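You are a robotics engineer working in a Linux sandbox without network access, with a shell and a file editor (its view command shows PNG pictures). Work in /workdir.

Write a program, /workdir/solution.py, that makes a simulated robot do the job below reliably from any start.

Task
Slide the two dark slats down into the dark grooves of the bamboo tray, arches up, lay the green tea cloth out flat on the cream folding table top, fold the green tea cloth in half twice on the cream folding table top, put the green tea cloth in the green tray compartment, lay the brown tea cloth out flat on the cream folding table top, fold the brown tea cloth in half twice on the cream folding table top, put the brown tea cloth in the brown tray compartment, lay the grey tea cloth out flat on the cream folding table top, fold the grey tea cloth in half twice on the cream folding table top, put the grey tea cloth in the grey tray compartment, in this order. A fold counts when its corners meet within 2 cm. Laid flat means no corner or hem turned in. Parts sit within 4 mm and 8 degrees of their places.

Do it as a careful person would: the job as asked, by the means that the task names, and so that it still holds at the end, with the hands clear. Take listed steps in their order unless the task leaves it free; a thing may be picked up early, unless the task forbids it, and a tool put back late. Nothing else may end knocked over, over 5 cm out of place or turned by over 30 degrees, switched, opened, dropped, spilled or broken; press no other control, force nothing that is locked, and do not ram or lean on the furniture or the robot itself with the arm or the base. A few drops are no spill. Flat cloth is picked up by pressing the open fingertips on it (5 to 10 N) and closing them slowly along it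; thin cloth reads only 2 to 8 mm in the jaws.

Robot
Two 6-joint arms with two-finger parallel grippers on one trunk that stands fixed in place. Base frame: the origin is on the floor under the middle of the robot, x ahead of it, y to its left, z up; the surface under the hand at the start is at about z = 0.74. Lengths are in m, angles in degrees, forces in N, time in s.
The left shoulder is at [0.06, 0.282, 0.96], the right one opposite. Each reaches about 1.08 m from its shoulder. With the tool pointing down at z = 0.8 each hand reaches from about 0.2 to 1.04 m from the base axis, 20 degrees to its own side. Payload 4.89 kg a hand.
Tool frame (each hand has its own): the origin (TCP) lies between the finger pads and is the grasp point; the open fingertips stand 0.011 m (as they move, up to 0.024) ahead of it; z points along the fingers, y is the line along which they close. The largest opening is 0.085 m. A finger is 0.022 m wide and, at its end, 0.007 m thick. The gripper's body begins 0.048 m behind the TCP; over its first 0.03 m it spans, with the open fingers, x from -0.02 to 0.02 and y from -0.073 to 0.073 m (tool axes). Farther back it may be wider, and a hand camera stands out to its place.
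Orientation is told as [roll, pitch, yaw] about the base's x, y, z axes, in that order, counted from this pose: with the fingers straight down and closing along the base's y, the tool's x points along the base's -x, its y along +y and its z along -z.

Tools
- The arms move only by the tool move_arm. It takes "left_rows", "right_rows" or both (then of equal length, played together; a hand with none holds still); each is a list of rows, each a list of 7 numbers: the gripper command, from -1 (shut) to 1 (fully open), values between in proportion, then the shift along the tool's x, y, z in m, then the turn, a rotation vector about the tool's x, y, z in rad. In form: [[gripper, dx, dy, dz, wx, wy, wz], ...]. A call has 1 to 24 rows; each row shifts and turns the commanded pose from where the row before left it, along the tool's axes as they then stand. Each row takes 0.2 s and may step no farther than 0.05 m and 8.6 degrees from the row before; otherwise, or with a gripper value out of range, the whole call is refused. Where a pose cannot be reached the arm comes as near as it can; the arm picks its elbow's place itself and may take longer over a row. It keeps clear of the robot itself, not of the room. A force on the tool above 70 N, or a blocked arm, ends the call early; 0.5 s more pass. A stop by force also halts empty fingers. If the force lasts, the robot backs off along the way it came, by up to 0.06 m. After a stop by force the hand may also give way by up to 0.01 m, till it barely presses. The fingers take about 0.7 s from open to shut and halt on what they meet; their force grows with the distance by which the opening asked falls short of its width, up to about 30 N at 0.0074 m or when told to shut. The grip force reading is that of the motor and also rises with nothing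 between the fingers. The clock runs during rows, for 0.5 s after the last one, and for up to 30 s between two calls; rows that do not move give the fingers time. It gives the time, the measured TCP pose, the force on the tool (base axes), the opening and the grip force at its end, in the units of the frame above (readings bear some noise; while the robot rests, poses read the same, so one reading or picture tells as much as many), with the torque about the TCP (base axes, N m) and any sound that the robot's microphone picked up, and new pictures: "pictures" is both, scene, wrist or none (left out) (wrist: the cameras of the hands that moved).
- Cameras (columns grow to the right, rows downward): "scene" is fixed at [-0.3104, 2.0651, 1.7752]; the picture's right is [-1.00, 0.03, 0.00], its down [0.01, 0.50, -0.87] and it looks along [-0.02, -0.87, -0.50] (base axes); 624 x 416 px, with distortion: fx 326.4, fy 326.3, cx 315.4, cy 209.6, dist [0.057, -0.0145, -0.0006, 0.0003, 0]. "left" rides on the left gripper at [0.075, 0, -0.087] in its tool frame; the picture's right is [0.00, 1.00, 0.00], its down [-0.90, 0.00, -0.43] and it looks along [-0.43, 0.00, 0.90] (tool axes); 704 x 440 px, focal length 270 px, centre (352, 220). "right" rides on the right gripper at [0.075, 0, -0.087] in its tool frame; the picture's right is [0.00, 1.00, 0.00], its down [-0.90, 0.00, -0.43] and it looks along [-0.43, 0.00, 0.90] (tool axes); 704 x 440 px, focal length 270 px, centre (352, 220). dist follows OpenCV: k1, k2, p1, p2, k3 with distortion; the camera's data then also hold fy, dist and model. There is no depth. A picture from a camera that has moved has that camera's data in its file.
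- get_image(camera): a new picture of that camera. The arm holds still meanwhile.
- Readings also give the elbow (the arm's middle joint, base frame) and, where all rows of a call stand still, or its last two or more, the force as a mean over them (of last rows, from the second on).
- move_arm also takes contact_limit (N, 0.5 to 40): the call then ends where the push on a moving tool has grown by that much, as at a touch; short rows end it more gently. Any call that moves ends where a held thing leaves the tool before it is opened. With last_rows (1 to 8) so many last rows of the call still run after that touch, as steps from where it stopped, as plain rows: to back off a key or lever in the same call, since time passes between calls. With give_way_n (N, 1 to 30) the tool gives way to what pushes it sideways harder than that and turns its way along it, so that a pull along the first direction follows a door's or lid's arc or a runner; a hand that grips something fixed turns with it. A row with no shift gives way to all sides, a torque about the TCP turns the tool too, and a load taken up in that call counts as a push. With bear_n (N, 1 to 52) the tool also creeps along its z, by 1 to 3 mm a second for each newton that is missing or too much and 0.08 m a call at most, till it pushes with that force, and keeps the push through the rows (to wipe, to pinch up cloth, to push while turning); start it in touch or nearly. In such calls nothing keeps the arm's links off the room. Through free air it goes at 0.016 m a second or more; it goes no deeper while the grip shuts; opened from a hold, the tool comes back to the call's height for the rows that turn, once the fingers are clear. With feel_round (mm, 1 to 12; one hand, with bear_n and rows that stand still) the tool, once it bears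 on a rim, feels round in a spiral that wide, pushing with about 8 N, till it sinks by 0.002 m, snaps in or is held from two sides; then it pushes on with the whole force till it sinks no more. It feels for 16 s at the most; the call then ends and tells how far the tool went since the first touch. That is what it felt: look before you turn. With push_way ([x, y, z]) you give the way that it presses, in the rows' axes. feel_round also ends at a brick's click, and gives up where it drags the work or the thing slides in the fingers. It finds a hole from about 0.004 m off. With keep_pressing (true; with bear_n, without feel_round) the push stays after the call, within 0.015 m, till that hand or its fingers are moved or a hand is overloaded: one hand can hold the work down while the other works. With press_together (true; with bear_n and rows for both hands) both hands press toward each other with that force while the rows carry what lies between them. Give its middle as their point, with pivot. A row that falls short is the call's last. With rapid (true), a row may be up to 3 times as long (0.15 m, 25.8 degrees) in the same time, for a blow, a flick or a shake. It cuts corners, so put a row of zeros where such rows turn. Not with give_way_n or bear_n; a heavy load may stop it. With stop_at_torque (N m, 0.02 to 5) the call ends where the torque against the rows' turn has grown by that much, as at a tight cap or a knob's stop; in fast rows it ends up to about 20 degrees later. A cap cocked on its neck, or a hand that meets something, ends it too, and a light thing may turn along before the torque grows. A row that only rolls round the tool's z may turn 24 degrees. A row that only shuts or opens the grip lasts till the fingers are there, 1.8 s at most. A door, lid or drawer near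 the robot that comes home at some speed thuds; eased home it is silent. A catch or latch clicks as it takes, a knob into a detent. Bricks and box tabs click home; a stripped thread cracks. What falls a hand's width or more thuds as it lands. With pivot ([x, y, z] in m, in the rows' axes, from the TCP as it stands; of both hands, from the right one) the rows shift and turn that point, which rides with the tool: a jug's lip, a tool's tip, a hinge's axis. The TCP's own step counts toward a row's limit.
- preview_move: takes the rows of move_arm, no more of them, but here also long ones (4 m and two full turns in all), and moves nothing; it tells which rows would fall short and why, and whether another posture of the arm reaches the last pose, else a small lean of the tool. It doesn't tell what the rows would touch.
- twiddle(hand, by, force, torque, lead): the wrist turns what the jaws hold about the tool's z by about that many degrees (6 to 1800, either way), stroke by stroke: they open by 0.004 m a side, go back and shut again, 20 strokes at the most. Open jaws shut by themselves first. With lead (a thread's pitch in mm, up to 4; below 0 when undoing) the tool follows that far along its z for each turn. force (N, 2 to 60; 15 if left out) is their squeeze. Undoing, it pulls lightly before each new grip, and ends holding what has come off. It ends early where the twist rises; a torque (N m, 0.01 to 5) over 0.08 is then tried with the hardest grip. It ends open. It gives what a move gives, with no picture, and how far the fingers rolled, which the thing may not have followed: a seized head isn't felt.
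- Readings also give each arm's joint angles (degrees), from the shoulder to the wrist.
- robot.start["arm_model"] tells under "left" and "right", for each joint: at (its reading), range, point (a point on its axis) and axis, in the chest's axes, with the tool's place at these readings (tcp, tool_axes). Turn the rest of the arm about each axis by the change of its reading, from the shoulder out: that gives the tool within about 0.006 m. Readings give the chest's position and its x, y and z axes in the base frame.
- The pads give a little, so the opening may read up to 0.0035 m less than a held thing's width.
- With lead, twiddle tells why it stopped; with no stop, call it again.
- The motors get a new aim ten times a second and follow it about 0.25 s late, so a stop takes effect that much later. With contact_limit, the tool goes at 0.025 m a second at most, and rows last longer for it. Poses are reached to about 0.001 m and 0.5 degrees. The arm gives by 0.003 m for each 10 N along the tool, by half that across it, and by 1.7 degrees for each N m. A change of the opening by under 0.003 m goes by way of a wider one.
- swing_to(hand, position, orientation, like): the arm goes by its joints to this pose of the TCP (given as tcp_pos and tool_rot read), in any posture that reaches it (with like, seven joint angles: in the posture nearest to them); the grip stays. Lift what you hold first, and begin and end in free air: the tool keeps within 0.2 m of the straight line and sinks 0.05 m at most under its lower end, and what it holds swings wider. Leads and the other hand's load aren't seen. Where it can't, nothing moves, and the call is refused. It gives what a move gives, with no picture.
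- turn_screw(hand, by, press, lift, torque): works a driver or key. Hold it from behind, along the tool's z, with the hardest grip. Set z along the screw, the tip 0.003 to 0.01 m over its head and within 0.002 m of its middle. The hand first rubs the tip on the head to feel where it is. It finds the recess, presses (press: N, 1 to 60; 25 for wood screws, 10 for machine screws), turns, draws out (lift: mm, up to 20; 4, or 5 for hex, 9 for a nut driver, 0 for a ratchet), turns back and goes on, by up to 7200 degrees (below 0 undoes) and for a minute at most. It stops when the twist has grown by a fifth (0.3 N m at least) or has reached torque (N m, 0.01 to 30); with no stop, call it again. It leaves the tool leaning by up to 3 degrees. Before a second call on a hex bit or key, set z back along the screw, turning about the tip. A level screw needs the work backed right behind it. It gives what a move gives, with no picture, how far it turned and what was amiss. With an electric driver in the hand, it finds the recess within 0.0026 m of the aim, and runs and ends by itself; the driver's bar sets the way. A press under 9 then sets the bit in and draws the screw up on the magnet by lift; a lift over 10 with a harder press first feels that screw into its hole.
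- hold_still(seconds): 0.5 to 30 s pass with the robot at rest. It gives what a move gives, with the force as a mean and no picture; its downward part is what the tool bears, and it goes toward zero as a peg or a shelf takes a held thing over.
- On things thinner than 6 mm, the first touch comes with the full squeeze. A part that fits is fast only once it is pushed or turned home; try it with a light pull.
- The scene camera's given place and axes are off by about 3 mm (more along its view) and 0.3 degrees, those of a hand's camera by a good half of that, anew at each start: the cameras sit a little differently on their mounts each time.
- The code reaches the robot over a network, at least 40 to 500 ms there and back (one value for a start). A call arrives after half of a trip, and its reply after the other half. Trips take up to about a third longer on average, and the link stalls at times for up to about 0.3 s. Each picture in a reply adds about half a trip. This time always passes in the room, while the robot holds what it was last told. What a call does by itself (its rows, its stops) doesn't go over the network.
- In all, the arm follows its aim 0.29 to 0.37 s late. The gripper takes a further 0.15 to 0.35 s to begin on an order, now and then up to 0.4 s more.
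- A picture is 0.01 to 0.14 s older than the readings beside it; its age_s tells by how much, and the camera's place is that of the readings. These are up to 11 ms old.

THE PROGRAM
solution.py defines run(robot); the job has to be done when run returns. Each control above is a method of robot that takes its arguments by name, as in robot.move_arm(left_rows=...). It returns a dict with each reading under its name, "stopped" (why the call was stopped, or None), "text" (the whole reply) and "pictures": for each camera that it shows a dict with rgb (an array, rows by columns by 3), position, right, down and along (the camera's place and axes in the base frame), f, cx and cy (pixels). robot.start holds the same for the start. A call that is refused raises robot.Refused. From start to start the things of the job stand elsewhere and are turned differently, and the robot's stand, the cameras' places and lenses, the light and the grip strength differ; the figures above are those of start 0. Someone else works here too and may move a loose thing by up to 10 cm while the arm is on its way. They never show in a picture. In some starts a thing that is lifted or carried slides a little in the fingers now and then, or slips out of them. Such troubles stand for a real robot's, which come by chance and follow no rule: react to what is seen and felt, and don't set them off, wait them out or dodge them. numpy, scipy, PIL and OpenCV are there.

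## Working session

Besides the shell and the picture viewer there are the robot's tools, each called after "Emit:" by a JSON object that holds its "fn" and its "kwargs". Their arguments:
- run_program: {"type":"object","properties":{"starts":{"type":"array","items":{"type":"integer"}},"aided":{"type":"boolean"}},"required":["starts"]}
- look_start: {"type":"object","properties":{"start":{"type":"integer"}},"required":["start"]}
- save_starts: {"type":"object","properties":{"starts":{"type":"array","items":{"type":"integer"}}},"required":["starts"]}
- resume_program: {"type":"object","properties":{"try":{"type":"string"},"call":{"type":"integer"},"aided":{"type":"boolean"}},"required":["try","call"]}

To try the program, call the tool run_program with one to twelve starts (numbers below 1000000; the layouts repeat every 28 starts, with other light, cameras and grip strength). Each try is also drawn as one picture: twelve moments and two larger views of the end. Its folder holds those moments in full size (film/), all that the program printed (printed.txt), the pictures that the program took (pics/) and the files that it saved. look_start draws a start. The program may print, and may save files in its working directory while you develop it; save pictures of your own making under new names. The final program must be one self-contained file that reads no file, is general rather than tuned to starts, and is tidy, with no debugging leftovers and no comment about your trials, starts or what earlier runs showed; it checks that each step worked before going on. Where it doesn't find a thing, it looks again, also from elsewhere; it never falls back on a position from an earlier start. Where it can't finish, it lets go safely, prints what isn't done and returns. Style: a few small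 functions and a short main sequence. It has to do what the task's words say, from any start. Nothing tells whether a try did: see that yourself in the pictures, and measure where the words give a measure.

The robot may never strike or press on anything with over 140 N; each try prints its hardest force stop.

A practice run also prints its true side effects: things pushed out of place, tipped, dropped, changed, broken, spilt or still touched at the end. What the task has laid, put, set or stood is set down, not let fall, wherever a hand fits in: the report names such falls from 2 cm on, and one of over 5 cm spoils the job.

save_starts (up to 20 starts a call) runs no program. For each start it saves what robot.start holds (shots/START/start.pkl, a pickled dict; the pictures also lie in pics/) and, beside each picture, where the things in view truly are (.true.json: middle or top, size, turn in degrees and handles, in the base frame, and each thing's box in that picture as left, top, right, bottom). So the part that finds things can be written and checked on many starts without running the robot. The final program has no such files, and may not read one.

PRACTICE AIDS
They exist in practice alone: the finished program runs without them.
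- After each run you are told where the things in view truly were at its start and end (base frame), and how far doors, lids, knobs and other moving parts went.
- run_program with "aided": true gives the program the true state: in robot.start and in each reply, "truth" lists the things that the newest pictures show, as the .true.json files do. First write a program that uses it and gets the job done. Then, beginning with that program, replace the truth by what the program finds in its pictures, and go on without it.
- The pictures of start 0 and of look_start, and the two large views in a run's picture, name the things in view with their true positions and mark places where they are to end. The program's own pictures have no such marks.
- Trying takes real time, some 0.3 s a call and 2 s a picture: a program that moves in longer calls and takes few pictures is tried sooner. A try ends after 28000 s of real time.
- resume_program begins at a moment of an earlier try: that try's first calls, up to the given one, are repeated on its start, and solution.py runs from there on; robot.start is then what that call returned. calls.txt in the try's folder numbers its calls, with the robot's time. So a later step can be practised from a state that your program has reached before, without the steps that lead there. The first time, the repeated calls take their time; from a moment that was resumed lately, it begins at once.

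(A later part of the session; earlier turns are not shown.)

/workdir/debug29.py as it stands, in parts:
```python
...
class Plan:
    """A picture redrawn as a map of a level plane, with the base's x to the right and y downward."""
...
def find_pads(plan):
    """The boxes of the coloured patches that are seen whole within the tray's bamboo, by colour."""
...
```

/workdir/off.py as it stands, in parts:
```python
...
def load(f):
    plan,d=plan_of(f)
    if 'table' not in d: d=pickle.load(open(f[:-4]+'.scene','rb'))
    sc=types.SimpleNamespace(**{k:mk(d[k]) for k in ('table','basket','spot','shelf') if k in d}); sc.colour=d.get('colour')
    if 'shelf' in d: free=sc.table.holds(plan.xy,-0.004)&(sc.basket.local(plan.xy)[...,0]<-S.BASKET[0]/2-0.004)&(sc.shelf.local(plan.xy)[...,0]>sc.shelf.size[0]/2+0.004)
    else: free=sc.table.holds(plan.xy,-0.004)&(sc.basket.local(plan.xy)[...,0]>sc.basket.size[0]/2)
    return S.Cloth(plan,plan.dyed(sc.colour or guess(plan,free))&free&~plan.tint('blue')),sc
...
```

```bash
cd /workdir; cut -c1-170 runs/030_start328/log.txt | head -90; ls runs/030_start328 | head -60; ls runs/030_start328/pics | head -50
```

```text
Tue Dec 22 15:49:32 2026
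  #2 t2 n6 2.5/2s L 0.600 0.360 h0.300 y-60 l0 w85.3 R 0.603 -0.111 h0.297 y47 l10 w85.3
  #4 t5 n5 2.7/3s R 0.659 -0.171 h0.138 y47 l10 w85.3
k002_right tray 2 [ 561.999 -155.124] 46.502
  #6 t8 n7 2.9/3s R 0.454 0.021 h0.257 y47 l10 w85.3
  #8 t11 n5 2.7/3s R 0.409 0.087 h0.136 y45 l10 w85.3
k004_right slat [(array([ 16.688, 275.047]), 45, array([167.581,   8.49 ]))]
  #10 t14 n3 2.8/3s R 0.373 0.045 h0.108 y45 l0 w17.6
  #11 t15 n3 1.5/1s R 0.374 0.047 h0.064 y45 l0 w17.6
  #12 t16 n2 1.3/1s R 0.374 0.047 h0.064 y45 l0 w17.6
  #13 t18 n2 1.3/2s R 0.375 0.046 h0.063 y45 l0 w17.6
  #14 t19 n2 1.3/1s R 0.374 0.046 h0.063 y45 l0 w17.6
  #15 t22 n8 2.5/3s R 0.373 0.046 h0.027 y45 l0 w17.6
  #16 t23 n1 1.7/3s R 0.375 0.045 h0.027 y45 l0 w4.8 F[ 3.  -3.5 -0.6]
  #17 t25 n3 1.5/2s R 0.373 0.047 h0.047 y45 l0 w4.8
  #18 t26 n2 1.3/2s R 0.373 0.047 h0.082 y45 l0 w0.0
  #19 t28 n1 1.6/2s R 0.373 0.047 h0.082 y45 l0 w17.9
  #20 t29 n1 1.1/2s R 0.373 0.046 h0.110 y45 l0 w17.9
  #21 t31 n8 2.5/3s R 0.660 -0.172 h0.139 y47 l10 w84.6
k005_right tray 2 [ 562.123 -155.184] 46.494
  #23 t34 n7 3.0/3s R 0.452 0.023 h0.258 y47 l10 e[-3  1  0] w84.6
  #25 t37 n5 2.7/3s R 0.394 0.102 h0.137 y47 l10 w84.6
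k007_right slat [(array([ 17.342, 297.236]), 47, array([164.079,  53.482]))]
  #27 t40 n3 2.8/3s R 0.364 0.055 h0.110 y47 l0 w0.0
  #28 t41 n2 1.4/2s R 0.365 0.056 h0.055 y47 l0 w0.0
  #29 t44 n14 3.0/4s R 0.365 0.056 h0.021 y47 l0 e[ 1 -1 21] w0.0 STOP row 11 (right hand): the force on the tool changed by as much as was asked; the commanded
  #30 t47 n9 2.7/4s R 0.374 0.048 h0.019 y47 l0 w0.0 F[-0.9  1.3  2.2]
  #31 t48 n1 1.5/3s R 0.374 0.048 h0.019 y47 l0 w17.9
  #32 t50 n3 1.5/2s R 0.373 0.046 h0.110 y47 l0 w17.9
  #33 t52 n8 2.4/3s R 0.658 -0.175 h0.137 y46 l10 w85.2
k008_right tray 2 [ 562.031 -155.257] 46.518
  #35 t55 n7 3.0/3s R 0.456 0.024 h0.259 y47 l10 w85.2
  #37 t58 n5 2.6/2s R 0.392 0.103 h0.138 y50 l10 w85.2
k010_right slat [(array([ 17.643, 296.451]), 50, array([165.333,  58.76 ]))]
  #39 t61 n3 2.8/3s R 0.367 0.054 h0.111 y50 l0 w0.0
  #40 t62 n2 1.3/2s R 0.367 0.054 h0.054 y50 l0 w0.0
  #41 t65 n14 3.0/4s R 0.368 0.055 h0.019 y50 l0 e[ 1  0 19] w0.0 STOP row 11 (right hand): the force on the tool changed by as much as was asked; the commanded
  #42 t68 n9 2.7/6s R 0.377 0.048 h0.019 y50 l0 w0.0 F[-1.   1.1  4. ]
  #43 t69 n1 1.6/2s R 0.377 0.048 h0.019 y50 l0 w18.0 F[-1.5  0.   6. ]
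  #44 t71 n3 1.4/2s R 0.376 0.047 h0.109 y50 l0 w18.0
  #45 t73 n8 2.6/4s R 0.661 -0.173 h0.136 y47 l10 w85.4
k011_right tray 2 [ 561.926 -155.175] 46.497
  #47 t76 n7 2.8/3s R 0.453 0.020 h0.259 y46 l10 w85.4
  #49 t79 n5 2.7/3s R 0.405 0.092 h0.137 y51 l10 w85.4
k013_right slat [(array([ 16.925, 279.491]), 51, array([161.366,  42.305]))]
  #51 t82 n6 3.3/3s R 0.540 -0.132 h0.110 y47 l0 e[0 3 0] w0.1
  #52 t84 n4 1.7/3s R 0.542 -0.135 h0.010 y46 l0 w0.1
  #53 t88 n15 4.0/7s R 0.559 -0.151 h0.007 y46 l0 e[ 0  0 -4] w0.1 F[-2.8  3.5 11.8]
  #54 t90 n1 1.9/4s R 0.559 -0.151 h0.007 y46 l0 w18.0
  #55 t91 n3 1.5/2s R 0.559 -0.153 h0.106 y46 l0 e[ 0 -2 -4] w18.0
  #56 t93 n4 1.7/2s R 0.659 -0.173 h0.134 y46 l10 e[ 0 -1 -4] w85.1
k014_right tray 2 [ 579.619 -170.597] 46.542
  #58 t95 n3 2.2/2s R 0.677 -0.188 h0.137 y47 l10 w85.1
k015_right tray 2 [ 579.586 -170.708] 46.555
  #60 t98 n7 2.9/2s R 0.471 0.005 h0.257 y47 l10 w85.1
  #62 t100 n5 2.6/2s R 0.405 0.092 h0.135 y51 l10 w85.1
k017_right slat [(array([ 16.362, 303.541]), 51, array([161.074,  41.519]))]
  #64 t103 n3 2.2/2s R 0.372 0.050 h0.109 y51 l0 w52.1
  #65 t104 n2 1.5/2s R 0.371 0.050 h0.044 y51 l0 w52.1
  #66 t106 n14 1.3/2s R 0.371 0.050 h0.042 y51 l0 e[ 1  0 52] w52.1 STOP row 3 (right hand): the force on the tool changed by as much as was asked; the commanded 
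  #67 t107 n1 1.1/1s R 0.371 0.049 h0.044 y51 l0 w52.1
  #68 t108 n1 1.7/1s R 0.371 0.049 h0.044 y51 l0 w34.5
  #69 t110 n2 1.3/1s R 0.371 0.049 h0.110 y51 l0 w34.5
  #70 t111 n3 1.6/2s R 0.371 0.048 h0.110 y51 l0 w0.0
  #71 t112 n2 1.2/2s R 0.371 0.047 h0.055 y51 l0 w0.0
  #72 t116 n14 3.1/5s R 0.372 0.048 h0.019 y51 l0 e[ 0 -1 19] w0.0 STOP row 11 (right hand): the force on the tool changed by as much as was asked; the commanded
  #73 t118 n9 2.7/6s R 0.381 0.041 h0.019 y51 l0 w0.0 F[-1.7  1.1  2.9]
  #74 t120 n1 1.5/4s R 0.381 0.041 h0.019 y51 l0 w17.9 F[-0.8  0.6  4.8]
  #75 t121 n3 1.5/2s R 0.380 0.041 h0.109 y51 l0 w17.9
  #76 t124 n8 2.5/3s R 0.674 -0.189 h0.137 y47 l10 e[-3 -1  0] w84.8
k018_right tray 2 [ 579.692 -170.492] 46.542
  #78 t127 n7 2.9/3s R 0.475 0.008 h0.259 y47 l10 e[3 2 1] w84.8
  #80 t129 n5 2.7/3s R 0.382 0.116 h0.137 y45 l10 w84.8
k020_right slat [(array([ 16.976, 338.671]), 45, array([167.584,   7.532]))]
  #82 t132 n3 2.8/3s R 0.346 0.075 h0.110 y45 l0 w17.8
  #83 t134 n3 1.5/2s R 0.344 0.075 h0.063 y45 l0 w17.8
  #84 t135 n2 1.2/3s R 0.345 0.075 h0.063 y45 l0 w17.8
  #85 t137 n8 2.5/3s R 0.344 0.075 h0.026 y45 l0 w17.8
  #86 t139 n1 1.8/2s R 0.346 0.073 h0.026 y45 l1 w4.5 F[ 5.2 -4.2 -0.3]
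  #87 t141 n3 1.5/2s R 0.345 0.075 h0.047 y45 l0 w4.5
  #88 t142 n2 1.3/3s R 0.345 0.075 h0.082 y45 l0 w4.5
skew 4799 2.444
  #90 t146 n13 4.0/6s R 0.641 -0.229 h0.081 y47 l0 w4.5
  #91 t147 n2 1.3/2s R 0.641 -0.229 h0.064 y47 l0 w4.5
  #92 t148 n2 1.3/2s R 0.641 -0.229 h0.065 y47 l0 w4.5
  #93 t151 n11 2.6/4s R 0.641 -0.229 h0.052 y47 l0 e[0 0 8] w4.5 STOP row 9 (right hand): the force on the tool changed by as much as was asked; the commanded 
  #94 t155 n16 4.2/9s R 0.641 -0.229 h0.036 y46 l0 e[  0   0 -17] w4.5
wiggled 0.052 0.036 [ 0.1 -1.1  0.5] [-0.007 -0.007]
  #95 t159 n13 3.5/7s R 0.641 -0.229 h0.029 y46 l0 e[ 0  0 -7] w4.5 F[0.7 0.6 7.2]
pushed 0.029 [0.7 0.6 7.2] [-0.022 -0.021]
calls.txt
film
film.png
k001_right.pkl
k002_right.pkl
k003_right.pkl
k004_right.pkl
k005_right.pkl
k006_right.pkl
k007_right.pkl
k008_right.pkl
k009_right.pkl
k010_right.pkl
k011_right.pkl
k012_right.pkl
k013_right.pkl
k014_right.pkl
k015_right.pkl
k016_right.pkl
k017_right.pkl
k018_right.pkl
k019_right.pkl
k020_right.pkl
k021_held.pkl
k022_right.pkl
k023_right.pkl
k024_right.pkl
k025_right.pkl
k026_right.pkl
k027_right.pkl
k028_right.pkl
log.txt
pics
printed.txt
solution.py
000_left.json
000_left.png
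000_right.json
000_right.png
000_scene.json
000_scene.png
001_right.json
001_right.png
003_right.json
003_right.png
006_right.json
006_right.png
008_right.json
008_right.png
011_right.json
011_right.png
027_right.json
027_right.png
030_right.json
030_right.png
032_right.json
032_right.png
043_right.json
043_right.png
045_right.json
045_right.png
048_right.json
048_right.png
058_right.json
058_right.png
061_right.json
061_right.png
063_right.json
063_right.png
073_right.json
073_right.png
075_right.json
075_right.png
078_right.json
078_right.png
080_right.json
080_right.png
097_right.json
097_right.png
100_right.json
100_right.png
102_right.json
102_right.png
112_right.json
112_right.png
```

```bash
cd /workdir; cut -c1-170 runs/030_start328/log.txt | tail -42; cat dev/p1_view.py
```

```text
  #100 t167 n5 2.6/3s R 0.557 -0.074 h0.137 y46 l10 w84.6
k023_right tray 2 [ 579.86  -169.916] 46.78
  #102 t170 n5 2.5/3s R 0.471 0.007 h0.257 y47 l10 w84.6
  #104 t172 n5 2.7/3s R 0.407 0.090 h0.138 y51 l10 w84.6
k025_right slat [(array([ 16.83 , 301.517]), 51, array([161.016,  41.334]))]
  #106 t174 n3 2.1/2s R 0.371 0.050 h0.111 y51 l0 w52.1
  #107 t176 n2 1.4/2s R 0.372 0.049 h0.046 y51 l0 w52.1
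  #108 t179 n14 3.6/5s R 0.371 0.049 h0.000 y51 l0 e[ 0  0 10] w52.1 STOP row 14 (right hand): the force on the tool changed by as much as was asked; the commanded
  #109 t180 n1 1.1/3s R 0.371 0.049 h0.002 y51 l0 w52.1
  #110 t183 n1 2.3/4s R 0.371 0.049 h0.003 y51 l0 w41.9
  #111 t188 n24 5.7/11s R 0.500 -0.013 h0.261 y-43 l75 w41.9
  #112 t190 n2 1.3/2s R 0.500 -0.013 h0.261 y-43 l90 w41.9
  #113 t191 n2 1.4/3s R 0.500 -0.013 h0.260 y-43 l90 w41.9
  #114 t192 n2 1.2/2s R 0.501 -0.013 h0.261 y-43 l90 w41.9
  #115 t194 n2 1.3/2s R 0.500 -0.013 h0.261 y-44 l90 w41.9
  #116 t195 n2 1.3/3s R 0.501 -0.014 h0.259 y-43 l90 w41.9
  #117 t198 n8 2.5/6s L 0.463 0.017 h0.318 y-43 l0 w25.5
  #118 t199 n4 1.7/3s L 0.463 0.017 h0.257 y-43 l0 w25.5
  #119 t200 n2 1.3/2s L 0.462 0.018 h0.257 y-43 l0 w25.5
  #120 t202 n1 1.7/5s L 0.459 0.016 h0.257 y-45 l1 e[-3 -2  0] w5.5 F[-8.9 -8.3  0.6]
  #121 t205 n1 3.0/6s R 0.506 -0.009 h0.259 y-42 l90 e[5 5 0] w56.7
  #122 t207 n4 1.7/4s L 0.400 0.130 h0.257 y-43 l0 w4.7
  #123 t210 n12 3.3/8s R 0.704 -0.258 h0.221 y-43 l0 w56.7
  #124 t213 n10 2.9/6s L 0.410 -0.059 h0.085 y2 l1 w4.7
  #125 t217 n19 4.2/10s L 0.410 -0.058 h0.026 y2 l0 e[ 1  1 16] w4.7 STOP row 17 (left hand): the force on the tool changed by as much as was asked; the commanded 
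  #126 t220 n8 2.5/5s L 0.411 -0.058 h0.026 y2 l0 w4.7 F[-1.6  1.7 11. ]
  #127 t222 n8 2.5/5s L 0.411 -0.058 h0.026 y2 l0 w4.7
  #128 t224 n1 2.1/3s L 0.411 -0.058 h0.026 y2 l0 w18.1
  #129 t226 n3 1.6/3s L 0.411 -0.058 h0.077 y2 l0 w18.1
  #130 t227 n1 1.1/1s L 0.411 -0.058 h0.111 y2 l0 w18.1
  #131 t230 n10 2.9/4s L 0.600 0.361 h0.301 y-60 l0 w18.1
  #132 t232 n1 1.5/2s R 0.704 -0.257 h0.221 y-43 l0 w67.5
  #133 t234 n8 2.5/3s R 0.557 -0.074 h0.138 y47 l10 w85.3
k026_right tray 2 [ 587.753 -174.704] 57.084
  #135 t236 n3 2.1/3s R 0.549 -0.085 h0.138 y57 l10 w85.3
k027_right tray 1 [ 579.459 -169.996] 46.701
  #137 t238 n3 2.2/3s R 0.558 -0.075 h0.138 y47 l10 w85.3
k028_right tray 2 [ 587.79  -174.829] 57.232
  #139 t240 n2 2.0/2s L 0.600 0.361 h0.301 y-60 l0 w18.1 R 0.557 -0.074 h0.200 y47 l10 w85.3
  #140 t242 n3 1.5/2s L 0.600 0.361 h0.321 y-60 l0 w18.1 R 0.557 -0.074 h0.200 y47 l10 w85.3
  #141 t244 n1 1.9/3s L 0.600 0.361 h0.321 y-60 l0 w84.9 R 0.557 -0.074 h0.200 y47 l10 w85.3
Tue Dec 22 15:56:38 2026


# ---------------------------------------------------------------- pictures

CAMERA_PLACE = np.array([0.075, 0, -0.087])
OWN_FINGERS = np.array([[0, 440], [0, 385], [70, 335], [165, 322], [190, 305], [226, 248], [266, 248], [266, 300],
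                        [240, 365], [250, 400], [280, 372], [424, 372], [454, 400], [464, 365], [438, 300],
                        [438, 248], [478, 248], [514, 305], [539, 322], [634, 335], [704, 385], [704, 440]])

# Red and blue against green, as logarithms, with the table top as white.
TINTS = {'cream': (0, 0), 'green': (-0.36, -0.25), 'brown': (0.37, -0.17), 'grey': (-0.05, 0.105), 'blue': (-0.27, 0.25),
         'bamboo': (0.2, -0.47)}


def project(pic, points):
    rel = points - pic['position']
    depth = np.maximum(rel @ pic['along'], 1e-3)
    return np.stack([pic['cx'] + pic['f'] * (rel @ pic['right']) / depth,
                     pic['cy'] + pic['f'] * (rel @ pic['down']) / depth], -1) - 0.5


def viewpoint(hand, xy, height, yaw, tilt=-10):
    """The pose from which the camera, that high, has xy in the middle of the picture's free part."""
    p = pose((0, 0), 0, yaw, tilt * heading(yaw))
    camera = np.append(xy - height * np.tan(np.radians(tilt + 10)) * heading(yaw), TABLE_Z + height)
    p[:3] = camera - axes(p) @ (CAMERA_PLACE - TIP * UP)
    while arm_plane(hand, p)[1] > ARM_SPAN:
        p[:2] -= 0.005 * unit(p[:2] - SHOULDER[hand][:2])
    return p


def hidden(pic, arms, hand):
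    """The pixels that the hand's own open fingers and the other hand cover."""
    mask = cv2.fillPoly(np.zeros(pic['rgb'].shape[:2], np.uint8), [OWN_FINGERS], 1)
    other = 'left' if hand == 'right' else 'right'
    p, half = arms.where(other), arms.width(other) / 2
    blocks = [((-0.014, 0.014), (-half - 0.012, half + 0.012), (-0.04, 0.002)),
              ((-0.022, 0.022), (-0.075, 0.075), (-0.11, -0.045)),
              ((-0.06, 0.06), (-0.07, 0.07), (-0.34, -0.11)),
              ((0.03, 0.105), (-0.03, 0.03), (-0.16, -0.095))]
    for block in blocks:
        corners = p[:3] + np.stack(np.meshgrid(*block), -1).reshape(-1, 3) @ axes(p).T
        corners = corners[(corners - pic['position']) @ pic['along'] > 0.02]
        if len(corners) > 2:
            cv2.fillConvexPoly(mask, cv2.convexHull(project(pic, corners).astype(np.int32)), 1)
    return mask


class Plan:
    """A picture redrawn as a map of a level plane, with the base's x to the right and y downward."""

    def __init__(self, pic, covered, centre, half, height=0.002, cell=0.001):
        self.pic, self.covered = pic, covered
        self.origin, self.cell, self.height = np.asarray(centre)[:2] - half, cell, height
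        steps = np.arange(int(2 * half / cell)) * cell
        self.xy = self.origin + np.stack(np.meshgrid(steps, steps), -1)
        pixels = project(pic, np.dstack([self.xy, np.full(self.xy.shape[:2], TABLE_Z + height)])).astype(np.float32)
        self.rgb = cv2.remap(np.asarray(pic['rgb'], np.float32), pixels, None, cv2.INTER_LINEAR)
        self.seen = cv2.remap(1 - covered, pixels, None, cv2.INTER_NEAREST) > 0
        free = np.asarray(pic['rgb'])[covered == 0][::7]
        white = np.median(free[free.min(1) >= np.percentile(free.min(1), 90)], 0)
        shade = np.log((cv2.GaussianBlur(self.rgb, (0, 0), 0.7) + 3) / np.float32(white + 3))
        self.dark, self.hue = -shade.mean(2), shade[..., ::2] - shade[..., 1:2]

    def tint(self, name):
        """The cells whose colour is nearer to that one than to the others."""
        nearest = np.argmin([np.linalg.norm(self.hue - np.float32(tint), axis=2) for tint in TINTS.values()], 0)
        return self.seen & (nearest == list(TINTS).index(name))

    def dyed(self, name):
        """The cells that have more of that colour than of the table's."""
        tint = np.float32(TINTS[name])
        return self.seen & (cv2.GaussianBlur(self.hue @ tint / (tint @ tint), (0, 0), 1) > 0.45)

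    def lowered(self, height):
        """Where the camera's rays through the cells meet the level plane at that height."""
        eye = self.pic['position'] - TABLE_Z * UP
        return eye[:2] + (self.xy - eye[:2]) * (eye[2] - height) / (eye[2] - self.height)

    def at(self, layer, xy):
        cells = (np.asarray(xy) - self.origin) / self.cell
        return ndimage.map_coordinates(layer, [cells[..., 1].ravel(), cells[..., 0].ravel()],
                                       order=1).reshape(cells.shape[:-1])

    def outline(self, mask):
        contours = cv2.findContours(mask.astype(np.uint8), cv2.RETR_EXTERNAL, cv2.CHAIN_APPROX_NONE)[0]
        return self.origin + max(contours, key=cv2.contourArea)[:, 0] * self.cell


class Box:
    """A level rectangle: its middle, the bearing of its first side and its two sizes."""

    def __init__(self, centre, angle, size):
        self.centre, self.angle, self.size = np.array(centre[:2], float), angle, np.array(size, float)
        self.axes = np.array([heading(angle), heading(angle + 90)])

    def place(self, first, second):
        return self.centre + np.multiply.outer(first, self.axes[0]) + np.multiply.outer(second, self.axes[1])

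    def local(self, xy):
        return (xy - self.centre) @ self.axes.T

    def holds(self, xy, margin=0.):
        return np.all(np.abs(self.local(xy)) < self.size / 2 + margin, -1)


def box_round(points, angle):
    """The smallest box round the points, with its first side within 45 degrees of the angle."""
    angle += wrap(cv2.minAreaRect((points * 1000).astype(np.float32))[2] - angle, 90)
    frame = Box((0, 0), angle, (0, 0))
    low, high = frame.local(points).min(0), frame.local(points).max(0)
    return Box(frame.place(*(low + high) / 2), angle, high - low)


def disc(radius):
    return cv2.getStructuringElement(cv2.MORPH_ELLIPSE, (2 * radius + 1, 2 * radius + 1))


def grown(mask, radius):
    return cv2.dilate(mask.astype(np.uint8), disc(radius)) > 0


def opened(mask, radius):
    return cv2.morphologyEx(mask.astype(np.uint8), cv2.MORPH_OPEN, disc(radius)) > 0


def hull(mask):
    filled = mask.astype(np.uint8)
    return cv2.fillConvexPoly(filled, cv2.convexHull(cv2.findNonZero(filled)), 1) > 0 if mask.any() else mask


def largest(mask):
    labels, count = ndimage.label(mask)
    return labels == 1 + np.argmax(np.bincount(labels.ravel())[1:]) if count else mask > 0


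def blob(mask, bridge, speck=1):
    """The largest patch of the mask, with specks left out and gaps bridged, by radii in cells."""
    return largest(~opened(~opened(mask, speck), bridge))


def cluster(mask, reach, speck=1):
    """The largest group of patches that lie within twice that many cells of each other."""
    mask = opened(mask, speck)
    return largest(ndimage.distance_transform_edt(~mask) < reach) & mask


def look(arms, hand, xy, height, yaw, half, level=0.002, cell=0.001, others=None):
    """The plan round xy, at that level over the table, from a camera that high."""
    arms.travel({**(others or {}), hand: viewpoint(hand, xy, height, yaw)}, {hand: OPEN})
    pic = arms.picture(hand)
    plan = Plan(pic, hidden(pic, arms, hand), xy, half, level, cell)
    plan.name = keep(hand, pic=pic, cov=np.packbits(hidden(pic, arms, hand)), args=(xy, half, level, cell), truth=arms.truth)  #dbg
    return plan
```

```bash
cd /workdir; cat off.py; rm -f v/a.jpg; python3 - <<'E'
import pickle, numpy as np, cv2
import debug29 as S
for k in ('k026','k027','k028'):
    d=pickle.load(open(f'runs/030_start328/{k}_right.pkl','rb'))
    cov=np.unpackbits(d['cov']).reshape(440,704)
    pl=S.Plan(d['pic'],cov,*d['args'])
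    print(k,{c:(p.centre,p.angle) for c,p in S.find_pads(pl).items()})
    if k=='k026': im=d['pic']['rgb'][...,::-1]
cv2.imwrite('v/a.jpg',im)
E
```

```text
"""offline helpers"""
import sys,glob,pickle,types,numpy as np,cv2,time,os
sys.path.insert(0,'/workdir')
import debug29 as S
def mk(d): return S.Box(d['centre'],d['angle'],d['size'])
def plan_of(f):
    d=pickle.load(open(f,'rb')); pic=d['pic']; cov=np.unpackbits(d['cov']).reshape(pic['rgb'].shape[:2])
    p=S.Plan(pic,cov,*d.get('args',(d.get('xy'),0.3))); p.name='/tmp/o/x'; return p,d
def load(f):
    plan,d=plan_of(f)
    if 'table' not in d: d=pickle.load(open(f[:-4]+'.scene','rb'))
    sc=types.SimpleNamespace(**{k:mk(d[k]) for k in ('table','basket','spot','shelf') if k in d}); sc.colour=d.get('colour')
    if 'shelf' in d: free=sc.table.holds(plan.xy,-0.004)&(sc.basket.local(plan.xy)[...,0]<-S.BASKET[0]/2-0.004)&(sc.shelf.local(plan.xy)[...,0]>sc.shelf.size[0]/2+0.004)
    else: free=sc.table.holds(plan.xy,-0.004)&(sc.basket.local(plan.xy)[...,0]>sc.basket.size[0]/2)
    return S.Cloth(plan,plan.dyed(sc.colour or guess(plan,free))&free&~plan.tint('blue')),sc
def guess(plan,free):
    m=S.blob((plan.dark>0.55)&free&plan.seen,3,3); h=np.median(plan.hue[m],0)
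    return min(('green','brown','grey'),key=lambda c:np.linalg.norm(h-S.TINTS[c]))
def montage(w=250,cols=8,crop=None,out='/workdir/v/a.jpg'):
    from PIL import Image,ImageDraw
    fs=sorted(glob.glob('/tmp/o/*.jpg')); W=Image.new('RGB',(cols*w,(len(fs)+cols-1)//cols*w))
    for i,f in enumerate(fs):
        im=Image.open(f); im=(im.crop(crop) if crop else im).resize((w,w),Image.LANCZOS); ImageDraw.Draw(im).text((2,2),f[7:-4],fill=(255,255,0)); W.paste(im,(i%cols*w,i//cols*w))
    W.save(out,quality=88)
def fresh(): os.makedirs('/tmp/o',exist_ok=True); os.system('rm -f /tmp/o/*')
k026 {'brown': (array([ 0.58 , -0.169]), -43.2642936706543), 'green': (array([ 0.457, -0.09 ]), -43.26429748535156)}
k027 {'brown': (array([ 0.579, -0.17 ]), -43.298641204833984)}
k028 {'brown': (array([ 0.58, -0.17]), -43.38191223144531), 'green': (array([ 0.457, -0.091]), -43.3316650390625)}
```

View /workdir/v/a.jpg

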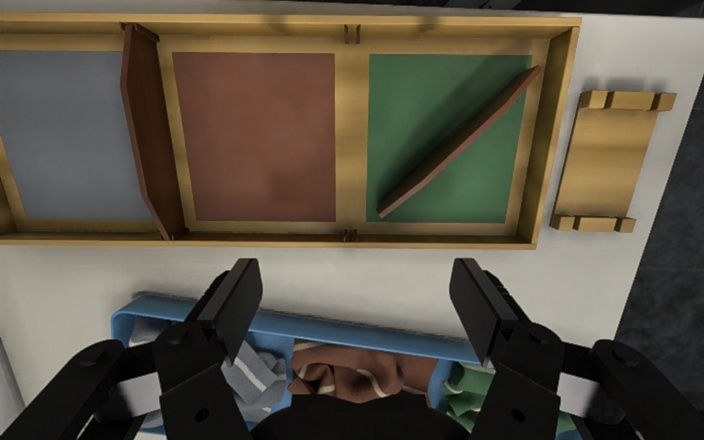

